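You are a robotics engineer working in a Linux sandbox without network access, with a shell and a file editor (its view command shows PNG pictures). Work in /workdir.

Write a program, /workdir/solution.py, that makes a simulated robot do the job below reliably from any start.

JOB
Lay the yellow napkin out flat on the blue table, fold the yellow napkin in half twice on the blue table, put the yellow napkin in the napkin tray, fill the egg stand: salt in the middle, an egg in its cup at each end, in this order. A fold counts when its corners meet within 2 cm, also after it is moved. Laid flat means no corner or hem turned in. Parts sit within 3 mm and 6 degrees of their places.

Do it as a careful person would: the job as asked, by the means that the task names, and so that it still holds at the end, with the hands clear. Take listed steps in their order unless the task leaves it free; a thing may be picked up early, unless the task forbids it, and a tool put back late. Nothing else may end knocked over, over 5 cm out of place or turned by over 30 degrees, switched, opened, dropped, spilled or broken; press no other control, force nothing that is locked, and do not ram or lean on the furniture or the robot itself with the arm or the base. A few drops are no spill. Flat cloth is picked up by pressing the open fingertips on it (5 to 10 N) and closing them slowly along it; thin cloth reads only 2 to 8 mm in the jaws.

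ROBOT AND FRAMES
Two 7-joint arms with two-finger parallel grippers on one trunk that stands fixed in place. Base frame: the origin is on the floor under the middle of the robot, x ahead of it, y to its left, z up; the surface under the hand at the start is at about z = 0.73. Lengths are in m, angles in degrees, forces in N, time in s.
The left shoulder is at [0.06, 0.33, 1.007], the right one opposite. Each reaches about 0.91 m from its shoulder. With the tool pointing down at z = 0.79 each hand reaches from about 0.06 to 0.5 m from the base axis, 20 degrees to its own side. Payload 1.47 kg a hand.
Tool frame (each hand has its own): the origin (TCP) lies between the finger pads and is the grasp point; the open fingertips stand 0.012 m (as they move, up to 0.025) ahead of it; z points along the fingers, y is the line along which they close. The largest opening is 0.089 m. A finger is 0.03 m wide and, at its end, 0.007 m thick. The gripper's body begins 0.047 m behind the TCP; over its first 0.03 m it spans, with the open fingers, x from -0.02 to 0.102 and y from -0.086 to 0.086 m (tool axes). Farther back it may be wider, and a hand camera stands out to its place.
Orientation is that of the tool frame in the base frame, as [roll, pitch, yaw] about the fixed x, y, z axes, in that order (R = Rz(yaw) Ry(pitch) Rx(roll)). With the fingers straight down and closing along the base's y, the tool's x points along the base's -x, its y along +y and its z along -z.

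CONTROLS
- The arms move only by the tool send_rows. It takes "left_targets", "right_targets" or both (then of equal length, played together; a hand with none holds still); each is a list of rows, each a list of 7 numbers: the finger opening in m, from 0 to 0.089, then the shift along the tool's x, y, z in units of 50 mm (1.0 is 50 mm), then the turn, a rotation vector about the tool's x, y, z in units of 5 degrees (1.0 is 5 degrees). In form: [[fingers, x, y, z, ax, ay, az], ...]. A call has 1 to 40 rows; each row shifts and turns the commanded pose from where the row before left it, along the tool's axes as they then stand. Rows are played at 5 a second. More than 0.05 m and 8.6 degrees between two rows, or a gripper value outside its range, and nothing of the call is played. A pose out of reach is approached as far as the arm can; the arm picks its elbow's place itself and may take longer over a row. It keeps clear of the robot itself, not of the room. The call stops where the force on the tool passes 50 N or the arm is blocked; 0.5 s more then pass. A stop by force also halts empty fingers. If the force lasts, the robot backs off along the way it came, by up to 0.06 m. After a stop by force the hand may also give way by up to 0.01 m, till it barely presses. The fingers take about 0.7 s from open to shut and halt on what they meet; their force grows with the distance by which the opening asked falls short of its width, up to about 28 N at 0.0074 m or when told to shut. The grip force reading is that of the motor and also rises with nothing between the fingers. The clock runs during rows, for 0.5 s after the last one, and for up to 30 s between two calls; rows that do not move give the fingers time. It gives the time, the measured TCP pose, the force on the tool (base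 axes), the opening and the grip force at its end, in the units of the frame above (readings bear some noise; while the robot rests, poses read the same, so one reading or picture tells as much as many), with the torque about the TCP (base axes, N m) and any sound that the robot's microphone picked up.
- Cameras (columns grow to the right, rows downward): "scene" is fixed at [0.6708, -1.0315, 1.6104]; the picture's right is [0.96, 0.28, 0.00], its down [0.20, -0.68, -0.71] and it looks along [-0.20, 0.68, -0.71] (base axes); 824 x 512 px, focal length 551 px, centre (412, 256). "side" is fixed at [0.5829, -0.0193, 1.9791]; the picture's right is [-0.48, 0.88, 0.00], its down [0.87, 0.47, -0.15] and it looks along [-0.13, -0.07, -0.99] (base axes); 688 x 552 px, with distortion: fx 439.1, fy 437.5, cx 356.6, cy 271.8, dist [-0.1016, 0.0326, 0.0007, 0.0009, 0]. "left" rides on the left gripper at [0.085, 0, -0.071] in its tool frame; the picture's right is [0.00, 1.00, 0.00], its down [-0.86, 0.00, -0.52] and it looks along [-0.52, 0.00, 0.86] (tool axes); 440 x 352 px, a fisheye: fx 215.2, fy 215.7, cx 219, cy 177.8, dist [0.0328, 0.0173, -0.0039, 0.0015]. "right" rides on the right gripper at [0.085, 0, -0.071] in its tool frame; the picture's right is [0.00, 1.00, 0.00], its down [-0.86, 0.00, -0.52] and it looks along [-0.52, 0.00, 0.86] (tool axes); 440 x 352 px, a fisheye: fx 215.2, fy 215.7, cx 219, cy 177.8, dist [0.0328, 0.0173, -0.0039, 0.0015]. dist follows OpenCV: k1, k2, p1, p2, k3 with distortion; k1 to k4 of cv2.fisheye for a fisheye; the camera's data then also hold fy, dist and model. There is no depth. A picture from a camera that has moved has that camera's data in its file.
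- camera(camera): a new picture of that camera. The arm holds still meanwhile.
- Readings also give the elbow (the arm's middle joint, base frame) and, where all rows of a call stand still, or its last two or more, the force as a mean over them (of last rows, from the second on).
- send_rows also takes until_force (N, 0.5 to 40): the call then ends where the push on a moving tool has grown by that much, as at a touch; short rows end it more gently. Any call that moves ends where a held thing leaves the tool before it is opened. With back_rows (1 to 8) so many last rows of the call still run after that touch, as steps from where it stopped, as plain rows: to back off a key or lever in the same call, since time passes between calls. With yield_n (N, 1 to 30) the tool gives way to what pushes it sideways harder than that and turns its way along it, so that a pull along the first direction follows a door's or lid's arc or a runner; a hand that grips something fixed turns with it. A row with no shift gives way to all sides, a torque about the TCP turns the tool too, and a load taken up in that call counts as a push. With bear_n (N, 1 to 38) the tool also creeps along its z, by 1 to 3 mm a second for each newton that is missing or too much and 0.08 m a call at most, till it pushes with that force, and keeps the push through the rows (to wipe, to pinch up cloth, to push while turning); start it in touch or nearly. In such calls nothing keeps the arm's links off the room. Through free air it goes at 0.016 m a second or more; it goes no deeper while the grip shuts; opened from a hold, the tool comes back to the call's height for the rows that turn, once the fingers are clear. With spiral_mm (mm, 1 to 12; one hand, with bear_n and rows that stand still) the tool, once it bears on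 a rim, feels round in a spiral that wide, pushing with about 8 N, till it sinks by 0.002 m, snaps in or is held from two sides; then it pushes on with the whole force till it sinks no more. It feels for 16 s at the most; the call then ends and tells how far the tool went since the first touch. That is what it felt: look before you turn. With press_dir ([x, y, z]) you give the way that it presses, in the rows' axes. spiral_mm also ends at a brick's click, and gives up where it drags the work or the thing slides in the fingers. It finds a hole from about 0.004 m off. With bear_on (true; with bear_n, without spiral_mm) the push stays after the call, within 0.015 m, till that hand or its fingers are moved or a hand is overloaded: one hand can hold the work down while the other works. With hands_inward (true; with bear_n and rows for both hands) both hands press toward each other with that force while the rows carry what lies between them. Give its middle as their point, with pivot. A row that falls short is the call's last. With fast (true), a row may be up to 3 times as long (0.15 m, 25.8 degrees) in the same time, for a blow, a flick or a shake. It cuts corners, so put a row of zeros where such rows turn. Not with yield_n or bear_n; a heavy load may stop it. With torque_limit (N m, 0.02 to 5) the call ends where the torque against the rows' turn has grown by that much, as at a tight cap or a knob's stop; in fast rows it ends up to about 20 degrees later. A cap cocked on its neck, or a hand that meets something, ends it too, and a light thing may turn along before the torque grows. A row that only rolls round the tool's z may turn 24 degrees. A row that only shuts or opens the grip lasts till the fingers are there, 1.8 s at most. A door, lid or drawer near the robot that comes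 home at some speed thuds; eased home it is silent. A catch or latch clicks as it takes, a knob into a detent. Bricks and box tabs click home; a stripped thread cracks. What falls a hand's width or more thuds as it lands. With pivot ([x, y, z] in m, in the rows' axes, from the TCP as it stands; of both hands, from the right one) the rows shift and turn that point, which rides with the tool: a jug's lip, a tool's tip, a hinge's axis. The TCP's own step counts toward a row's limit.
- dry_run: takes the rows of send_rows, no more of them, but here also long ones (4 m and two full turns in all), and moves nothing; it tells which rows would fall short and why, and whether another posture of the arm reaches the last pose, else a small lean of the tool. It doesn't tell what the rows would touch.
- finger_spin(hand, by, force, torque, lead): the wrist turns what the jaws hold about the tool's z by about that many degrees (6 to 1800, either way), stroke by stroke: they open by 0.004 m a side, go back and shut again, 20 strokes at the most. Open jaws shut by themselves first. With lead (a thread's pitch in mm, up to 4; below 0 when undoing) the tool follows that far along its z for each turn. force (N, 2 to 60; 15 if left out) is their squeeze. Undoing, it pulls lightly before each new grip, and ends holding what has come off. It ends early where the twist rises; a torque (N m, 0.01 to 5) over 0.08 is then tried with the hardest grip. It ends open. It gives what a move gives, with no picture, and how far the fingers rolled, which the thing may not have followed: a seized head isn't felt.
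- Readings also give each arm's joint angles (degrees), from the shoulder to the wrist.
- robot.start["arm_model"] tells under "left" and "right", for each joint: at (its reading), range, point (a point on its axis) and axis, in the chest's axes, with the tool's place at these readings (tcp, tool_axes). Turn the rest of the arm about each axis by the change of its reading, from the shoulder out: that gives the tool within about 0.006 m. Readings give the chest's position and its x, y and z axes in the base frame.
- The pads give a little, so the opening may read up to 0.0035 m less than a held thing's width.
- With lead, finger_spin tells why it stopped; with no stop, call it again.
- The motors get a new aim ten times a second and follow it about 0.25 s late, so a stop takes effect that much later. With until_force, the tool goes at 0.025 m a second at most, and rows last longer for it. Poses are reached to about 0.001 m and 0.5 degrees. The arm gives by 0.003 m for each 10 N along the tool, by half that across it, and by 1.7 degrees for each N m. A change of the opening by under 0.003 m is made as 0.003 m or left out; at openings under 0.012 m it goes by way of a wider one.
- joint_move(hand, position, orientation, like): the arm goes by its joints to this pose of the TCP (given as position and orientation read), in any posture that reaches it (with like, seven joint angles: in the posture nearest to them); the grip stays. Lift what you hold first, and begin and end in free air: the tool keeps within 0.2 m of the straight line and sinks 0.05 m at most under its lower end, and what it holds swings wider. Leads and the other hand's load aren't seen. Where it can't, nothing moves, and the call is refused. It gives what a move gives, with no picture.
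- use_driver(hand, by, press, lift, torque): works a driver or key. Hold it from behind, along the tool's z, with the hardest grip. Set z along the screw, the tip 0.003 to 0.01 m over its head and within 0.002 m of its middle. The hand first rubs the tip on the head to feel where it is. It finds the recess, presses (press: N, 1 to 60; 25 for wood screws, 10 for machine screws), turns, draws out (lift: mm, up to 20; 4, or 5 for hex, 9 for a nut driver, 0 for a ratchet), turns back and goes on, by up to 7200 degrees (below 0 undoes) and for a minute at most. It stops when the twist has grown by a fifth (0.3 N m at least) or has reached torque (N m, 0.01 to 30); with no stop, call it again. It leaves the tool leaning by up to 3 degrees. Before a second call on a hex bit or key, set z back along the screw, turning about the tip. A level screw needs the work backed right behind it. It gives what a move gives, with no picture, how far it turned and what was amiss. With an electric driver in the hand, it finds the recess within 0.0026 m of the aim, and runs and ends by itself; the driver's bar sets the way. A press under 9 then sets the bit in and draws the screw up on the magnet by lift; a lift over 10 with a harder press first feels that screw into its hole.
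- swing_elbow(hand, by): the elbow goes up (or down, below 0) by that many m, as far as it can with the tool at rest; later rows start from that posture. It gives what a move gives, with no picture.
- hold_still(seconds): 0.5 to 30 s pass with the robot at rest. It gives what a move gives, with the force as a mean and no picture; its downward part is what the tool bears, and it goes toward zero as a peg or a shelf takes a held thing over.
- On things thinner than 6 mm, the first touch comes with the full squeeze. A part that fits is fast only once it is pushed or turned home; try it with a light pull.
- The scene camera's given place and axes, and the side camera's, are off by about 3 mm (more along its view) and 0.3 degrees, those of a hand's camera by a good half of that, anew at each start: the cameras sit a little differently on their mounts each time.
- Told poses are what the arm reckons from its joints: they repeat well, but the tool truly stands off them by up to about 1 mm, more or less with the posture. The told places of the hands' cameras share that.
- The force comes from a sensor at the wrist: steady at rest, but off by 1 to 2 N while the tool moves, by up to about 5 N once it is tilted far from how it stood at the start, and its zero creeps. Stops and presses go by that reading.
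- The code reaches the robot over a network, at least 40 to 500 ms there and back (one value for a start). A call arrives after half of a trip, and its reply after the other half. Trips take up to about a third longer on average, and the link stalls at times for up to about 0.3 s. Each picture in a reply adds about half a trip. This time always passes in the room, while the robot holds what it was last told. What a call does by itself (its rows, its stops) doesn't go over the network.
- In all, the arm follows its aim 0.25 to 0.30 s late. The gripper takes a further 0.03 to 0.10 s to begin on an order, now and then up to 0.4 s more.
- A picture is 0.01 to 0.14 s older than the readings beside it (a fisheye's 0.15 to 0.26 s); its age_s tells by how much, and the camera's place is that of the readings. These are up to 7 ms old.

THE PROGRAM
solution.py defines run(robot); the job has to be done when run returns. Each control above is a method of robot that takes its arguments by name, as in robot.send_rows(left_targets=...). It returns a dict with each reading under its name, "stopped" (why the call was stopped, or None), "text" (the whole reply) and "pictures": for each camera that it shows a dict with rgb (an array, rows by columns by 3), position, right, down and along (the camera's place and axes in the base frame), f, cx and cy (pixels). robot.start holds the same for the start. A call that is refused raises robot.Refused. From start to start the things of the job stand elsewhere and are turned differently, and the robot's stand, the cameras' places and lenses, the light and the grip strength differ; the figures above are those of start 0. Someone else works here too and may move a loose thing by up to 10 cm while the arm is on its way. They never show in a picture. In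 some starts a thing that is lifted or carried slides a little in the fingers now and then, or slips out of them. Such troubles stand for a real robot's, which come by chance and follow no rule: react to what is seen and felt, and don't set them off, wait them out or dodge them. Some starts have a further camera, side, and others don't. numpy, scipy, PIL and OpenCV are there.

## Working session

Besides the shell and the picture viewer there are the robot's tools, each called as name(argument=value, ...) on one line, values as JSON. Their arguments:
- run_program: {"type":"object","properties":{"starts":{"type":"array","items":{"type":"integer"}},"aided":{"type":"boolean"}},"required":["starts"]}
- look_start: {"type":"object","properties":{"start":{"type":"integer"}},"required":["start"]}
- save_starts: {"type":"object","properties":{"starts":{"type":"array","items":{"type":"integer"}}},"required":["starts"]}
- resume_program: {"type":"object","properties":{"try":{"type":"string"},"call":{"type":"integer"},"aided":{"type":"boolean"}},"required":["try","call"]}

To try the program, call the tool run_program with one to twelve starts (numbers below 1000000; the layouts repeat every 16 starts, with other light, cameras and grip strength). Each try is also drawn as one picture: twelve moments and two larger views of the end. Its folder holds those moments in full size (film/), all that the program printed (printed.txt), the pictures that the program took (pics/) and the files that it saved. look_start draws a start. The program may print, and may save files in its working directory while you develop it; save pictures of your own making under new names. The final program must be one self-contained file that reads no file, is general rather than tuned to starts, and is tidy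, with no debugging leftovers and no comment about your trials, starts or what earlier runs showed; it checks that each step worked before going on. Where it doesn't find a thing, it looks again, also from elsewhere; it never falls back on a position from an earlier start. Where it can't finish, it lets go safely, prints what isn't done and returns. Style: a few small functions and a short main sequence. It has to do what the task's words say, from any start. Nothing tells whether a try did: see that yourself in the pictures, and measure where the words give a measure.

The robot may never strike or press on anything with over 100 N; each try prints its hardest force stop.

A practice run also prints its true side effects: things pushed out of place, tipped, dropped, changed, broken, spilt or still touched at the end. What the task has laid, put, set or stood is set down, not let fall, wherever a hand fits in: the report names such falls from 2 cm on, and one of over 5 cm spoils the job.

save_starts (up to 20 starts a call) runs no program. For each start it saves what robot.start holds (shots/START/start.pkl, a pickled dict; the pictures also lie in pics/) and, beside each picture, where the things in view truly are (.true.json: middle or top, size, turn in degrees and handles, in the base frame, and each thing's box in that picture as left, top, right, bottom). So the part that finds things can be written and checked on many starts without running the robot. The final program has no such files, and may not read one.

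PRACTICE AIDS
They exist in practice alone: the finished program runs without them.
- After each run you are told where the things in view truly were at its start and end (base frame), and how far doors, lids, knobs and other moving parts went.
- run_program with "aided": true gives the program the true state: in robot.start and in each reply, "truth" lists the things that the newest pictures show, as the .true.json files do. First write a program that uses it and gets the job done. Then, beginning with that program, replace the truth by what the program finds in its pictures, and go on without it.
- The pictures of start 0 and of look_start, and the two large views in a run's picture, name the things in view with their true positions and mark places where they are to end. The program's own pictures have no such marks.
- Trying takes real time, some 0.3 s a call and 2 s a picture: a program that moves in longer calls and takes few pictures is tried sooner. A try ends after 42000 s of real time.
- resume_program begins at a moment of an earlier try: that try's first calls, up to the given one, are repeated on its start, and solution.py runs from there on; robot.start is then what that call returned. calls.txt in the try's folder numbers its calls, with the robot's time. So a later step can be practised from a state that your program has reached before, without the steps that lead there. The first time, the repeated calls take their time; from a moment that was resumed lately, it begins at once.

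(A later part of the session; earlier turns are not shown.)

```bash
cd /workdir; ls src exp dev; wc -l src/*
```

```text
dev:
fake.py
naps.py
opens.py
render.py
rp
show.sh
synth.py
t_above.py
t_bar.py
t_c2.py
t_corner.py
t_edges.py
t_fake.py
t_fit.py
t_nap.py
t_paint.py
t_replay.py
t_room.py
t_sits.py
t_stand.py
t_things.py
t_top.py
t_tow.py
util.py
z_napkin.py
z_stand.py

exp:
base.py
e1.py
e15.py
e18.py
e2.py
e21.py
e22.py
e24.py
e25.py
e26.py
e27.py
e28.py
e30.py
e31.py
e32.py
e33.py
f_cloth_old.py
lib2.py
lib3.py
lib4.py

src:
a_head.py
b_arms.py
c_vision.py
d_things.py
e_place.py
f_napkin.py
g_cloth.py
h_fold.py
y_debug.py
z_main.py
   51 src/a_head.py
  124 src/b_arms.py
   98 src/c_vision.py
  216 src/d_things.py
  366 src/e_place.py
  152 src/f_napkin.py
  230 src/g_cloth.py
  122 src/h_fold.py
  116 src/y_debug.py
   53 src/z_main.py
 1528 total
```

```bash
cd /workdir; cat src/a_head.py src/b_arms.py src/c_vision.py
```

```text
"""Lays out, folds and stows the napkin, then fills the egg stand."""
import collections
import contextlib
import itertools

import cv2
import numpy as np
from scipy import ndimage, optimize, spatial
from scipy.spatial.transform import Rotation

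HANDS = ('left', 'right')
SIDE = {'left': 1, 'right': -1}
TABLE = 0.73
OPEN = 0.089
TIPS = 0.026            # from the TCP to the tips of nearly shut fingers
CLOTH = 0.33            # the napkin's side
UP = np.array([0.0, 0.0, 1.0])


class Failed(Exception):
    """A step that cannot be finished."""


def unit(v):
    return np.asarray(v, float) / max(np.linalg.norm(v), 1e-9)


def heading(degrees):
    return np.array([np.cos(np.radians(degrees)), np.sin(np.radians(degrees))])


def bearing(v):
    return np.degrees(np.arctan2(v[1], v[0]))


def wrapped(degrees):
    return (degrees + 180) % 360 - 180


def at(xy, z):
    return np.array([xy[0], xy[1], z])


def best(choices):
    """The (merit, choice) pair with the most merit."""
    return max(choices, key=lambda pair: pair[0])


def turn(axis, degrees):
    return Rotation.from_rotvec(unit(axis) * np.radians(degrees)).as_matrix()


# ---------------------------------------------------------------- arms

def down(yaw):
    """Fingers down; at yaw 0 they close along y and the camera is on the robot's side."""
    return turn(UP, yaw) @ np.diag([-1.0, 1.0, -1.0])


def from_shoulder(hand, p):
    return np.asarray(p) - [0.06, 0.33 * SIDE[hand], 1.007]


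def in_reach(hand, p, axes):
    pointing = axes[..., 2]
    v = from_shoulder(hand, p) - 0.247 * pointing
    return np.hypot((v * pointing).sum(-1), np.linalg.norm(np.cross(v, pointing), axis=-1) - 0.076) < 0.622


def reaching(hand, p, yaw, lean=np.eye(3)):
    """Fingers down, or with this lean, and leaning outward no more than the reach demands."""
    v = from_shoulder(hand, p)
    choices = Rotation.from_rotvec(np.outer(np.radians(range(0, 80, 2)), unit([v[1], -v[0], 0]))).as_matrix() @ lean @ down(yaw)
    return choices[np.argmax(np.r_[in_reach(hand, p, choices)[:-1], True])]


def pack(hand, p, axes, opening):
    """A pose as numbers to interpolate: position, lean (a rotation vector), the wrist's yaw, opening."""
    axis = np.cross(-UP, axes[:, 2])
    lean = unit(axis) * np.arctan2(np.linalg.norm(axis), -axes[2, 2])
    yaw = bearing(-(Rotation.from_rotvec(-lean).as_matrix() @ axes)[:, 0])
    return np.r_[p, lean, np.radians(SIDE[hand] * ((SIDE[hand] * yaw + 20) % 360 - 20)), opening]


def unpack(v):
    return v[:3], Rotation.from_rotvec(v[3:6]).as_matrix() @ down(np.degrees(v[6])), v[7]


def hand_points(p, axes, opening):
    """Points on the fingers, body and camera of a hand in this pose."""
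    fingers = [(x, side * (opening / 2 + out), z) for x in (-0.015, 0, 0.015) for side in (-1, 1)
               for out, z in ((0.007, TIPS), (0.015, 0), (0.03, -0.025), (0.042, -0.047))]
    body = [(x, y, -0.085) for x in (-0.035, 0, 0.035) for y in np.linspace(-0.06, 0.06, 5)]
    camera = [(x, y, z) for x, z in ((0.07, -0.06), (0.102, -0.047), (0.11, -0.085)) for y in (-0.025, 0, 0.025)]
    return p + np.array(fingers + body + camera) @ axes.T


class Arms:
    """Moves the hands along straight lines in the base frame and keeps the last readings."""

    def __init__(self, robot):
        self.robot = robot
        self.state = dict(robot.start)
        self.grip = {h: min(OPEN, self.state[h + '_width']) for h in HANDS}
        self.lens_offset = {h: np.zeros(3) for h in HANDS}
        self.hue = {}

    def position(self, hand):
        return np.array(self.state[hand + '_position'], float)

    def axes(self, hand):
        return Rotation.from_euler('xyz', self.state[hand + '_orientation'], degrees=True).as_matrix()

    def width(self, hand):
        return self.state[hand + '_width']

    def picture(self, hand):
        self.state.update(self.robot.camera(camera=hand))
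        pic = self.state['pictures'][hand]
        return dict(pic, position=pic['position'] + self.axes(hand) @ self.lens_offset[hand],
                    hue=self.hue.setdefault(hand, table_hue(pic)))

    def rows(self, legs, step, swing):
        now = {h: (self.position(h), self.axes(h), self.grip[h]) for h in HANDS if any(h in leg for leg in legs)}
        rows = {h: [] for h in now}
        for leg in legs:
            goal = {h: tuple(old if new is None else new for old, new in
                             itertools.zip_longest(now[h], leg.get(h, ()))) for h in now}
            ends = {h: (pack(h, *now[h]), pack(h, *goal[h])) for h in now}
            count = max([leg.get('rows', 1)] + [int(np.ceil(max(
                np.linalg.norm((b - a)[:3]) / leg.get('step', step),
                np.degrees(np.hypot(np.linalg.norm((b - a)[3:6]) * 1.3, (b - a)[6] * 1.05)) / swing))) for a, b in ends.values()])
            for h, (a, b) in ends.items():
                for p, axes, opening in map(unpack, np.linspace(a, b, count + 1)[1:]):
                    last_p, last_axes, _ = now[h]
                    twist = Rotation.from_matrix(last_axes.T @ axes).as_rotvec(degrees=True)
                    rows[h].append(np.r_[np.clip(opening, 0, OPEN), last_axes.T @ (p - last_p) / 0.05, twist / 5].tolist())
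                    now[h] = (p, axes, opening)
        return rows, {h: pose[0] for h, pose in now.items()}

    def move(self, *legs, step=0.048, **options):
        """Each leg maps hands to (position, axes, opening); None keeps a value. Returns what cut the move short."""
        rows, goals = self.rows(legs, step, 22 if options.get('fast') else 8)
        for i in range(0, len(next(iter(rows.values()))), 40):
            part = {h: r[i:i + 40] for h, r in rows.items()}
            self.state.update(self.robot.send_rows(**{h + '_targets': r for h, r in part.items()}, **options))
            if self.state['stopped']:
                log('STOP', self.state['stopped'])
                return self.state['stopped']
            self.grip.update({h: r[-1][0] for h, r in part.items()})
        if any(np.linalg.norm(self.position(h) - goal) > 0.015 for h, goal in goals.items()):
            log('SHORT', {h: np.round(self.position(h) - goal, 3).tolist() for h, goal in goals.items()}, repr([l for l in self.state['text'].split('\n') if 'short' in l]))
            return 'out of reach'

    def travel(self, *legs):
        """A quick move through free air that comes to rest after each leg."""
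        return self.move(*(part for leg in legs for part in (leg, {})), {}, step=0.09, fast=True)

    def can(self, *legs):
        rows, _ = self.rows(legs, 0.09, 22)
        text = self.robot.dry_run(**{h + '_targets': r[:40] for h, r in rows.items()})['text']
        if 'fall short' in text:
            log('CANNOT', text)
        return 'fall short' not in text

    def unwind(self):
        """Brings the elbows back over the table where the shoulders have wound round."""
        for hand in HANDS:
            joints = self.state[hand + '_joint angles']
            if abs(joints[0]) > 90:
                like = [-SIDE[hand] * bearing(from_shoulder(hand, self.position(hand))), 10, 0, joints[3], 0, *joints[5:]]
                with contextlib.suppress(self.robot.Refused):
                    self.state.update(self.robot.joint_move(hand=hand, position=self.state[hand + '_position'],
                                                            orientation=self.state[hand + '_orientation'], like=like))
                log('UNWOUND', hand, np.round(joints), np.round(self.state[hand + '_joint angles']))

# ---------------------------------------------------------------- pictures

def project(pic, points):
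    """Pixel (column, row) of base-frame points in a hand camera's fisheye picture."""
    v = np.asarray(points, float) - pic['position']
    x, y, z = v @ pic['right'], v @ pic['down'], v @ pic['along']
    r = np.maximum(np.hypot(x, y), 1e-9)
    angle = np.arctan2(r, z)
    scale = angle * np.polyval([*pic['dist'][::-1], 1], angle ** 2) / r
    return np.stack([pic['cx'] + pic['f'] * scale * x, pic['cy'] + pic['fy'] * scale * y], -1) - 0.5


def log_colours(pic):
    r, g, b = np.log(cv2.GaussianBlur(pic['rgb'].astype(np.float32), (0, 0), 0.6) + 4).transpose(2, 0, 1)
    return np.dstack([r - g, g - b, g])


def table_hue(pic):
    """Redness and yellowness of the table, the bluest wide surface in a picture from well above it."""
    upper = log_colours(pic)[:210, 60:380].reshape(-1, 3)
    upper = upper[upper[:, 2] > np.log(55), :2]
    return np.median(upper[upper.sum(1) < np.percentile(upper.sum(1), 10) + 0.15], 0)


def tints(pic):
    """Per pixel, against the table's blue: redness, yellowness and brightness (log ratios)."""
    colours = log_colours(pic)
    upper = colours[:210, 60:380].reshape(-1, 3)
    off = np.abs(upper[:, :2] - pic['hue']).sum(1) + (upper[:, 2] < np.log(55))
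    return colours - np.r_[pic['hue'], np.median(upper[off <= max(0.08, np.percentile(off, 3)), 2])].astype(np.float32)


class Overhead:
    """A picture laid onto a level plane: rows run along x, columns along y."""

    def __init__(self, pic, centre, half, z=TABLE, cell=0.001):
        self.cell, self.origin, self.z, self.lens = cell, np.asarray(centre[:2]) - half, z, pic['position']
        self.pic = pic  # debug
        count = np.round(2 * np.broadcast_to(half, 2) / cell).astype(int)
        self.xy = self.origin + cell * np.moveaxis(np.indices(count), 0, -1)
        self.uv = project(pic, np.dstack([self.xy, np.full(count, z)])).astype(np.float32)
        self.red, self.yellow, self.light = cv2.remap(tints(pic), self.uv, None, cv2.INTER_LINEAR,
                                                      borderValue=(0, 0, -9)).transpose(2, 0, 1)

    def sample(self, image, xy):
        return ndimage.map_coordinates(image, np.moveaxis((xy - self.origin) / self.cell, -1, 0), order=1)

    def silhouette(self, points):
        """The polygon, counterclockwise, that a convex body covers in this view."""
        rays = points - self.lens
        flat = (self.lens + rays * (self.z - self.lens[2]) / rays[:, 2:])[:, :2]
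        return flat[cv2.convexHull(flat.astype(np.float32), returnPoints=False)[:, 0]]

    def covered(self, polygon, margin=0.0):
        mask = np.zeros(self.red.shape, np.uint8)
        cv2.fillPoly(mask, [np.round((polygon - self.origin) / self.cell).astype(np.int32)[:, ::-1]], 1)
        return morph(mask, cv2.MORPH_DILATE, round(margin / self.cell))


def disc(radius):
    return cv2.getStructuringElement(cv2.MORPH_ELLIPSE, (2 * radius + 1,) * 2)


def morph(mask, operation, radius):
    return cv2.morphologyEx(mask.astype(np.uint8), operation, disc(radius)) > 0


def napkin_mask(view):
    yellow = morph((view.yellow > 0.42) & (view.yellow > 1.6 * view.red) & (view.light > -1.2), cv2.MORPH_OPEN, 2)
    wood = morph((view.red > 0.33) & (view.yellow < 1.35 * view.red), cv2.MORPH_OPEN, 4)
    pale = (view.red + view.yellow > 0.25) & (view.light > -0.7) & ~morph(wood, cv2.MORPH_DILATE, 3)
    rim = view.red + view.yellow > 0.45 * cv2.dilate(view.red + view.yellow, disc(3))
    mask = morph(yellow | (pale & rim & morph(yellow, cv2.MORPH_DILATE, 16)), cv2.MORPH_CLOSE, 2)
    labels, count = ndimage.label(morph(mask, cv2.MORPH_OPEN, 1))
    if count == 0:
        return mask
    return ndimage.binary_fill_holes(labels == 1 + np.argmax(ndimage.sum(yellow, labels, range(1, count + 1))))


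def trace(view, mask):
    """The mask's outline in the base frame, counterclockwise, a point every millimetre."""
    ring = max(cv2.findContours(mask.astype(np.uint8), cv2.RETR_EXTERNAL, cv2.CHAIN_APPROX_NONE)[0], key=len)
    ring = ndimage.gaussian_filter1d(view.origin + view.cell * ring[:, 0, ::-1], 1.2, axis=0, mode='wrap')
    ring = ring if cv2.contourArea(ring.astype(np.float32), True) > 0 else ring[::-1]
    return resample(ring)


def resample(polygon, count=None):
    """Evenly spaced points round a polygon: so many, or one every millimetre."""
    closed = np.r_[polygon, polygon[:1]]
    way = np.r_[0, np.cumsum(np.linalg.norm(np.diff(closed, axis=0), axis=1))]
    stops = np.linspace(0, way[-1], count or max(3, round(way[-1] / 0.001)), endpoint=False)
    return np.stack([np.interp(stops, way, closed[:, k]) for k in (0, 1)], 1)


def cross(a, b):
    return a[..., 0] * b[..., 1] - a[..., 1] * b[..., 0]
```

```bash
cd /workdir; cat src/f_napkin.py src/g_cloth.py
```

```text
# ---------------------------------------------------------------- reading the napkin

STRIPE = 0.025
STRIPE_MARGINS = (0.017, 0.042)         # between the outer stripes and their hems
INSET = 0.015                           # from a corner to the middle of the fingers

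# A place to pinch: its index on the rim, how surely it is a corner of the cloth, and how far it stands out.
Site = collections.namedtuple('Site', 'index xy inward corner tip')


def normal(v):
    return np.array([-v[1], v[0]])


def meeting(p, u, q, v):
    """Where the line through p along u meets the line through q along v."""
    return p + u * cross(q - p, v) / cross(u, v)


class Outline:
    """The napkin as seen from above: its rim, counterclockwise, and its white stripes."""

    def __init__(self, view, mask):
        self.view, self.rim = view, trace(view, mask)
        self.middle = view.xy[mask].mean(0)
        self.spread = cv2.contourArea(self.rim.astype(np.float32)) / CLOTH ** 2
        self.white = (view.yellow < 0.66 * np.percentile(view.yellow[mask], 70)).astype(np.float32)
        back, ahead = self.rim - np.roll(self.rim, 14, 0), np.roll(self.rim, -14, 0) - self.rim
        self.bend = np.degrees(np.arctan2(cross(back, ahead), (back * ahead).sum(1)))
        self.tips = np.flatnonzero((self.bend == ndimage.maximum_filter1d(self.bend, 25, mode='wrap')) & (self.bend > 33))

    def nearest(self, xy):
        return self.rim[np.linalg.norm(self.rim - xy, axis=1).argmin()]

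    def walk(self, i, way):
        return self.rim[(i + way * np.arange(400)) % len(self.rim)]

    def stripe_beside(self, points, inward):
        """How well a stripe runs along these points at one of the margins that it keeps from a hem."""
        near = np.linspace(0.002, 0.006, 3)
        margins = np.add.outer(STRIPE_MARGINS, (-0.002, 0, 0.002)).reshape(-1, 1, 1, 1)
        inner, outer = (self.view.sample(self.white, points + (margins + offsets[:, None, None]) * inward).mean((1, 2))
                        for offsets in (np.r_[near, STRIPE - near], np.r_[-near, STRIPE + near]))
        return (inner - outer).max()

    def corner(self, i):
        """How surely a tip is a corner of the cloth: square, with a stripe along one of its hems."""
        ahead, back = self.walk(i, 1), self.walk(i, -1)
        flanks = unit(ahead[40] - ahead[8]), unit(back[40] - back[8])
        if abs(flanks[0] @ flanks[1]) > 0.32:
            return 0.0
        apex = meeting(ahead[8], flanks[0], back[8], flanks[1])
        match = max(self.stripe_beside(apex + np.outer(np.arange(0.008, 0.06, 0.003), a), b) for a, b in (flanks, flanks[::-1]))
        return ramp(match, 0.45, 0.7) * ramp(np.linalg.norm(apex - self.rim[i]), 0.016, 0.007)

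    def hem(self, i, j):
        """How surely the rim from i to j is one hem: straight, with the stripes beside it or square to it."""
        count, chord = (j - i) % len(self.rim), self.rim[j] - self.rim[i]
        straight = ramp(np.linalg.norm(chord) * 1000 / max(count, 1), 0.88, 0.96)
        if not straight or not 80 < count < 370:
            return 0.0
        points, inward = self.walk(i, 1)[6:count - 6:4], normal(unit(chord))
        band = self.view.sample(self.white, points + np.arange(0.005, 0.05, 0.004)[:, None, None] * inward)
        square = band.mean(0).var() / (band.var() + 0.02)
        return straight * max(0.15, ramp(self.stripe_beside(points, inward), 0.25, 0.6), 0.8 * ramp(square, 0.4, 0.7))

    def sites(self):
        sites, step = [], round(INSET * 1000)
        for i in self.tips:
            ahead, back, corner, tip = self.walk(i, 1), self.walk(i, -1), self.corner(i), ramp(self.bend[i], 30, 100)
            sites += [Site(i, flank[step], way * normal(unit(flank[42] - flank[6])), corner, 0.6 * tip) for way, flank in ((1, ahead), (-1, back))]
            if self.bend[i] > 55:
                sites.append(Site(i, ahead[0], unit(ahead[25] + back[25] - 2 * ahead[0]), corner, tip))
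        for i in range(0, len(self.rim), 18):
            if np.abs(np.roll(self.bend, 16 - i)[:33]).max() < 33:
                sites.append(Site(i, self.rim[i], normal(unit(self.walk(i, 1)[14] - self.walk(i, -1)[14])), 0.0, 0.0))
        return sites

    def worth(self, a, b):
        """How much holding these two sites promises to open the napkin, and whether they end one whole hem."""
        a, b = (a, b) if (b.index - a.index) % len(self.rim) < len(self.rim) / 2 else (b, a)
        chord, hem = self.rim[b.index] - self.rim[a.index], self.hem(a.index, b.index)
        length, across = np.linalg.norm(chord), ramp(min(s.inward @ normal(unit(chord)) for s in (a, b)), 0.5, 0.9)
        whole = hem * ramp(length, CLOTH - 0.03, CLOTH - 0.012) * (length < CLOTH + 0.015) * ramp(min(a.tip, b.tip), 0.2, 0.4)
        doubled = hem * min(a.corner, b.corner) * (length < CLOTH - 0.03)
        ends = sum(0.8 * s.corner + 0.3 * s.tip for s in (a, b)) * (1 - 0.7 * doubled)
        return ends + min(length, 0.33) / 0.3 + (1.5 * hem + 2 * whole) * (0.7 + 0.3 * across), whole > 0.3

    def quadrangle(self):
        """The corners of the four lines that fit the rim best, counterclockwise."""
        rough = cv2.boxPoints(cv2.minAreaRect(self.rim.astype(np.float32)))
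        rough = rough[::1 if cross(rough[1] - rough[0], rough[2] - rough[1]) > 0 else -1]
        lines = []
        for a, b in zip(rough, np.roll(rough, -1, 0)):
            share = (self.rim - a) @ (b - a) / ((b - a) @ (b - a))
            side = self.rim[(np.abs(share - 0.5) < 0.36) & (cross(unit(b - a), self.rim - self.middle) < 0)]
            lines.append(cv2.fitLine(side.astype(np.float32), cv2.DIST_L1, 0, 1e-4, 1e-3).reshape(2, 2))
        return np.array([meeting(p, u, q, v) for (u, p), (v, q) in zip(np.roll(lines, 1, 0), lines)], float)

    def facing(self, way):
        """The corners, counterclockwise, beginning with the side that faces this way."""
        corners = self.quadrangle()
        sides = np.roll(corners, -1, 0) - corners
        return np.roll(corners, -np.argmax([cross(way, unit(side)) for side in sides]), 0)

    def sides(self):
        corners = self.quadrangle()
        return np.linalg.norm(np.roll(corners, -1, 0) - corners, axis=1)

    def blunt(self):
        return np.array([np.linalg.norm(self.rim - corner, axis=1).min() for corner in self.quadrangle()])

    def is_flat(self):
        return self.spread > 0.94 and self.sides().min() > CLOTH - 0.018 and self.blunt().max() < 0.008


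def aside(hand, xy):
    return at((0.38, xy[1] + SIDE[hand] * 0.3), 1.06), down(270 * SIDE[hand]), OPEN


def view_napkin(arms, table, xy):
    """Looks from above, and again from elsewhere while the napkin is not wholly in view."""
    others = [table.spot(0.2, 0.5), table.spot(0.2, 0.25), table.spot(0.2, 0.75)]
    for attempt in range(5):
        xy = np.clip(xy, table.spot(0.1, 0.8), table.spot(0.26, 0.25))
        arms.travel({'right': eye(xy, 0.42, -270), 'left': aside('left', (0, min(xy[1], table.left - 0.4)))})
        view = Overhead(arms.picture('right'), xy, 0.32)
        arms.unwind()
        mask = napkin_mask(view) & (view.xy[..., 0] > table.front - 0.03)
        if mask.sum() < 3000:
            xy = others[attempt % 3]
            continue
        outline = Outline(view, mask)
        note(arms, outline)
        if np.abs(outline.rim[:, 1] - xy[1]).max() < 0.22 or np.abs(outline.middle[1] - xy[1]) < 0.03:
            return outline
        xy = outline.middle
    raise Failed('the napkin is not in view')


def calibrate_right(arms, xy):
    """Finds how the right camera sits on its mount: its error turns with the hand, the napkin does not."""
    middles = []
    for yaw in (-270, -90):
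        arms.travel({'right': eye(xy, 0.42, yaw)})
        view = Overhead(arms.picture('right'), xy, 0.3)
        middles.append(Outline(view, napkin_mask(view)).quadrangle().mean(0))
    if np.linalg.norm(middles[1] - middles[0]) < 0.016:
        arms.lens_offset['right'] += down(-270).T @ at(middles[1] - middles[0], 0) / 2
    log('lens right', arms.lens_offset['right'] * 1000)


# ---------------------------------------------------------------- handling cloth

HELD = 0.0011           # the jaws read more than this with cloth between them
MARGIN = 0.008          # from the cloth's edge to the finger that starts outside it
TUNE = dict(bite=0.032, slow=True, fold_bite=0.03, tilted=False, stow_bite=0.04, corner=True, high=0.09)
# Ways to let go: the hand's lean, its opening, and its distances from the end and heights as it leaves.
STROKE = 0, 0.03, (-0.013, 0.003), (-0.05, 0.003), (-0.05, 0.04), (-0.05, 0.11)
PLAIN = 0, 0.02, (-0.005, 0.005), (-0.015, 0.01), (-0.02, 0.04), (-0.02, 0.11)
DRAW = 35, 0.02, (0, 0.005), (-0.02, 0.035), (-0.04, 0.07), (-0.04, 0.11)
LEANS = Rotation.from_euler('YX', sorted(itertools.product(range(-25, 46, 5), (0, -4, 4, -8, 8)),
                                         key=lambda lean: abs(lean[0]) + 4 * abs(lean[1])), degrees=True).as_matrix()


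def tips_at(xy, height, axes, opening):
    """The pose that puts the fingertips over this place, with the hand's lowest point so high above the table."""
    p = at(xy, 0) - TIPS * axes[:, 2]
    return p + UP * (TABLE + height - hand_points(p, axes, opening)[:, 2].min()), axes, opening


class Grip:
    """A pinch across the cloth's edge: one finger starts just outside it, the other stands a bite inside."""

    def __init__(self, hand, site, yaw, bite):
        self.hand, self.site, self.yaw, self.bite = hand, site, yaw, bite
        self.opening, self.start, self.xy = self.layout()
        choices = down(yaw) @ LEANS
        reached = in_reach(hand, at(self.start, TABLE + 0.005) - TIPS * choices[..., 2], choices)
        self.axes, self.reached = choices[reached.argmax()], reached.any()

    def layout(self):
        """The opening with which the fingers come down, their middle then, and the place where they meet."""
        return self.bite + MARGIN, self.site.xy + self.site.inward * (self.bite - MARGIN) / 2, self.site.xy + self.site.inward * self.bite

    def pose(self, xy, height, opening):
        """The hand over this place; of leaning fingers, the low corners count."""
        return tips_at(xy - self.axes[:2, 0] * np.clip(-0.03 * self.axes[2, 0], -0.01, 0.01), height, self.axes, opening)

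    def open(self, height):
        return self.pose(self.start, height, self.opening)

    def shut(self, height):
        return self.pose(self.xy, height, 0.0)

    def cost(self, table):
        room = table.leeway(hand_points(*self.open(0)))
        if not self.reached or room < 0.002 or self.site.xy[0] < table.front - 0.002:
            return np.inf
        return 4 * abs(self.axes[2, 1]) + 0.6 * abs(self.axes[2, 0]) + 30 * max(0, 0.008 - room)


class Pleat(Grip):
    """A pinch with both fingers on the cloth, which gathers a bite from either side."""

    def layout(self):
        return 2 * self.bite, self.site.xy, self.site.xy


def grips_at(table, hand, site, bite, kind=Grip):
    """The ways in which this hand can pinch at a site, each with its cost."""
    yaws = SIDE[hand] * ((SIDE[hand] * (bearing(site.inward) + 90) + 5) % 180 - 5 + np.array([0, 180]))
    grips = [kind(hand, site, yaw, bite) for yaw in yaws if abs(yaw) < 328]
    return [(cost, grip) for cost, grip in ((grip.cost(table), grip) for grip in grips) if cost < np.inf]


class Bar:
    """One or two grips that move as a whole; facing along its yaw, the left hand is on the left."""

    def __init__(self, grips, yaw=None):
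        self.grips, self.hands = grips, [g.hand for g in grips]
        self.middle, self.span = np.mean([g.xy for g in grips], 0), np.linalg.norm(grips[0].xy - grips[-1].xy)
        self.yaw = (bearing(grips[0].xy - grips[1].xy) + 90) % 360 - 180 if yaw is None else yaw

    def pose(self, middle, height, yaw, opening=0.0, lean=np.eye(3)):
        poses = {}
        for g in self.grips:
            xy = middle + turn(UP, yaw - self.yaw)[:2, :2] @ unit(g.xy - self.middle) * self.span / 2
            axes = reaching(g.hand, at(xy, TABLE + height) + lean @ UP * TIPS, g.yaw + yaw - self.yaw, lean)
            poses[g.hand] = tips_at(xy, height, axes, opening)
        return poses

    def can_turn(self, yaw):
        return all(-8 < SIDE[g.hand] * (g.yaw + yaw - self.yaw) < 328 for g in self.grips)

    def laying(self, end, yaw, way, path, release, floor=0.0):
        """Poses that lead along this way to the end and let go there."""
        degrees, opening, *leaving = release
        lean = turn(at(normal(way), 0), degrees)
        return [self.pose(end - back * way, floor + height, yaw, width, lean)
                for steps, width in (((*path, (0, 0.005)), 0.0), (leaving, opening)) for back, height in steps]

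    def can(self, arms, table, legs):
        """Whether the hands reach the cloth and then these poses, clear of each other and of the things."""
        above, on = ({g.hand: g.open(height) for g in self.grips} for height in (0.12, 0))
        return all(is_clear(table, leg) for leg in (on, *legs)) and arms.can(above, on, above, legs[0], legs[-3])


def is_clear(table, poses):
    """Whether hands in these poses are clear of the things and of each other."""
    bodies = [hand_points(*pose) for pose in poses.values()]
    return table.leeway(np.concatenate(bodies)) > 0.002 and (len(bodies) == 1 or spatial.distance.cdist(*bodies).min() > 0.008)


def holding(arms, hands):
    return [h for h in hands if arms.width(h) > HELD]


def let_go(arms, hands):
    arms.move({'rows': 2, **{h: (None, None, 0.035) for h in hands}}, {'step': 0.02, **{h: (arms.position(h) + UP * 0.04,) for h in hands}},
              {h: (at(arms.position(h), max(CLEAR, arms.position(h)[2] + 0.04)),) for h in hands})


def pinch(arms, grips):
    """Gathers the cloth between the fingers and lifts it a little. Gives the grips that failed, and then lets go."""
    hands, each = [g.hand for g in grips], lambda pose: {g.hand: pose(g) for g in grips}
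    if arms.travel(each(lambda g: g.open(0.12))) or arms.move(each(lambda g: g.open(0.02)), {**each(lambda g: g.open(0.003)), 'step': 0.009}):
        let_go(arms, hands)
        return grips
    if TUNE['slow']:
        arms.move({'rows': 6, **each(lambda g: ())}, bear_n=10)
        arms.move({'rows': round(grips[0].opening / 0.005),
                   **each(lambda g: (arms.position(g.hand) + at(g.xy - g.start, 0), None, 0.0))}, bear_n=10)
    else:
        arms.move({'rows': 3}, {'rows': 4, **each(lambda g: g.shut(0.003))}, bear_n=6)
    widths = np.array([arms.width(h) for h in hands])
    arms.move(each(lambda g: (g.shut(0.025)[0] + at(g.xy - g.start, 0) * 0.6,)), step=0.012)
    log('pinch', TUNE['slow'], [(g.hand[0], np.round(g.xy, 3).tolist(), round(g.yaw), np.round(g.axes[2, :2], 2).tolist()) for g in grips], widths, np.array([arms.width(h) for h in hands]))
    peek(arms, hands, 'lift')
    failed = [g for g in grips if g.hand not in holding(arms, hands)]
    if failed:
        arms.move(each(lambda g: g.shut(0.004)), step=0.015)
        arms.move({'rows': 2}, {'rows': 5, **each(lambda g: g.open(0.002))}, bear_n=5)
        arms.move({**each(lambda g: g.open(0.04)), 'step': 0.02}, each(lambda g: g.open(0.12)))
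    return failed


def lift(arms, bar, over, goal, yaw, hang):
    """Raises the napkin over this place and takes it, turning, to the goal."""
    stages = (0.7 * bar.middle + 0.3 * over, 0.4, 0), (0.3 * bar.middle + 0.4 * over + 0.3 * goal, 0.8, 0.25), ((over + goal) / 2, 1, 0.6), (goal, 1, 1)
    return arms.move(*(bar.pose(xy, share * hang, bar.yaw + part * (yaw - bar.yaw)) for xy, share, part in stages), step=0.04)


def stretch(arms, bar, middle, height, yaw):
    """Draws the hands apart till the cloth between them is taut."""
    bar.span = max(bar.span, min(bar.span + 0.2, CLOTH - 0.012))
    arms.move(bar.pose(middle, height, yaw), step=0.005, until_force=2)
    tips = [arms.position(h) + TIPS * arms.axes(h)[:, 2] for h in HANDS]
    bar.span = np.linalg.norm(tips[0] - tips[1]) - 0.005
    log('stretched', bar.span, arms.state['left_force'], arms.state['right_force'], [arms.width(h) for h in HANDS], napkin(arms, True))


def lay(arms, legs):
    *path, end, opened, stroked, raised, clear = legs
    arms.move(*path, {**end, 'step': 0.015}, {'rows': 1}, step=0.035)
    peek(arms, list(end), 'laid')
    truth(arms, 'laid')
    arms.move({**opened, 'rows': 2}, {'rows': 1})
    peek(arms, list(end), 'open')
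    arms.move({**stroked, 'step': 0.01}, {**raised, 'step': 0.02}, clear)


def trailing(hang):
    """Distances from the end, and heights, that lower a napkin that hangs so far and drag it a little."""
    return (hang + 0.05, hang + 0.01), (hang - 0.03, hang - 0.04), (0.04, 0.03)


def spreading(patch, bar, whole):
    """How far the napkin hangs from this bar, where the bar starts to lay it in the patch, and its poses from there."""
    hang = np.hypot(CLOTH, 0 if whole else CLOTH - 2 * INSET - bar.span) - bar.grips[0].bite
    side = sum(SIDE[g.hand] * g.site.corner for g in bar.grips) * max(0, 0.12 - bar.span / 2) * (bar.span > 0)
    end = patch.point(min(hang - CLOTH / 2, 0.76 - patch.centre[0]), side)
    return hang, end - (hang + 0.05) * patch.away, bar.laying(end, patch.yaw, patch.away, trailing(hang), STROKE)


def choose_bar(arms, table, patch, outline, avoid, chance):
    """The grips that promise to open the napkin most, and whether they hold a whole hem."""
    sites = outline.sites()
    bite = TUNE['bite'] if outline.spread > 0.35 else 0.04
    luck = [chance() - 1.5 * sum(np.linalg.norm(s.xy - xy) < 0.02 for xy in avoid)
            - 0.4 * ramp((s.xy - patch.centre) @ patch.away, 0.06, 0.14) * (1 - s.corner) for s in sites]
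    options = {h: [grips_at(table, h, site, bite) for site in sites] for h in HANDS}
    choices = []
    for i, j in itertools.combinations(range(len(sites)), 2):
        if 0.1 < np.linalg.norm(sites[i].xy - sites[j].xy) < 0.35:
            worth, whole = outline.worth(sites[i], sites[j])
            for left, right in ((i, j), (j, i)):
                for (cost, a), (more, b) in itertools.product(options['left'][left], options['right'][right]):
                    bar = Bar([a, b])
                    if abs(bar.yaw) < 115 and bar.can_turn(patch.yaw):
                        choices.append((worth + luck[i] + luck[j] - cost - more - abs(bar.yaw) / 200, bar, whole))
    for hand, (i, site) in itertools.product(HANDS, enumerate(sites)):
        choices += [(0.8 * site.corner + 0.3 * site.tip + luck[i] - cost - 0.5, Bar([grip], patch.yaw), False) for cost, grip in options[hand][i]]
    for merit, bar, whole in sorted(choices, key=lambda choice: -choice[0]):
        if bar.can(arms, table, spreading(patch, bar, whole)[2]):
            log('BAR', merit, 'whole' if whole else '', round(bar.yaw), bar.span, [round(float(g.site.corner), 2) for g in bar.grips],
                'flip', [round(float(g.site.inward @ heading(bar.yaw)), 1) for g in bar.grips])
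            mark(outline, bar)
            return bar, whole
    raise Failed('there is no room to take hold of the napkin')


def make_room(arms, patch, bar):
    """Takes a hand that is not part of the bar out of the way."""
    for hand in set(HANDS) - set(bar.hands):
        arms.travel({hand: (at(arms.position(hand), max(arms.position(hand)[2] + 0.03, CLEAR)), None, OPEN)}, {hand: aside(hand, patch.centre)})


def spread(arms, table, patch, outline, avoid, chance):
    """Lifts the napkin, draws it taut and lays it down moving away from the robot. Gives the places where a pinch failed."""
    bar, whole = choose_bar(arms, table, patch, outline, avoid, chance)
    make_room(arms, patch, bar)
    failed = pinch(arms, bar.grips)
    if failed:
        return [g.site.xy for g in failed]
    hang, start, _ = spreading(patch, bar, whole)
    bar.span *= 0.98
    lift(arms, bar, outline.middle, start, patch.yaw, hang + 0.01)
    if len(holding(arms, bar.hands)) == 2:
        stretch(arms, bar, start, hang + 0.01, patch.yaw)
    held = [g for g in bar.grips if g.hand in holding(arms, bar.hands)]
    if not held:
        let_go(arms, bar.hands)
        return []
    if len(held) < len(bar.grips):
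        log('LOST ONE')
        bar, whole = Bar(held, bar.yaw), False
        make_room(arms, patch, bar)
    lay(arms, spreading(patch, bar, whole)[2])
    return []
```

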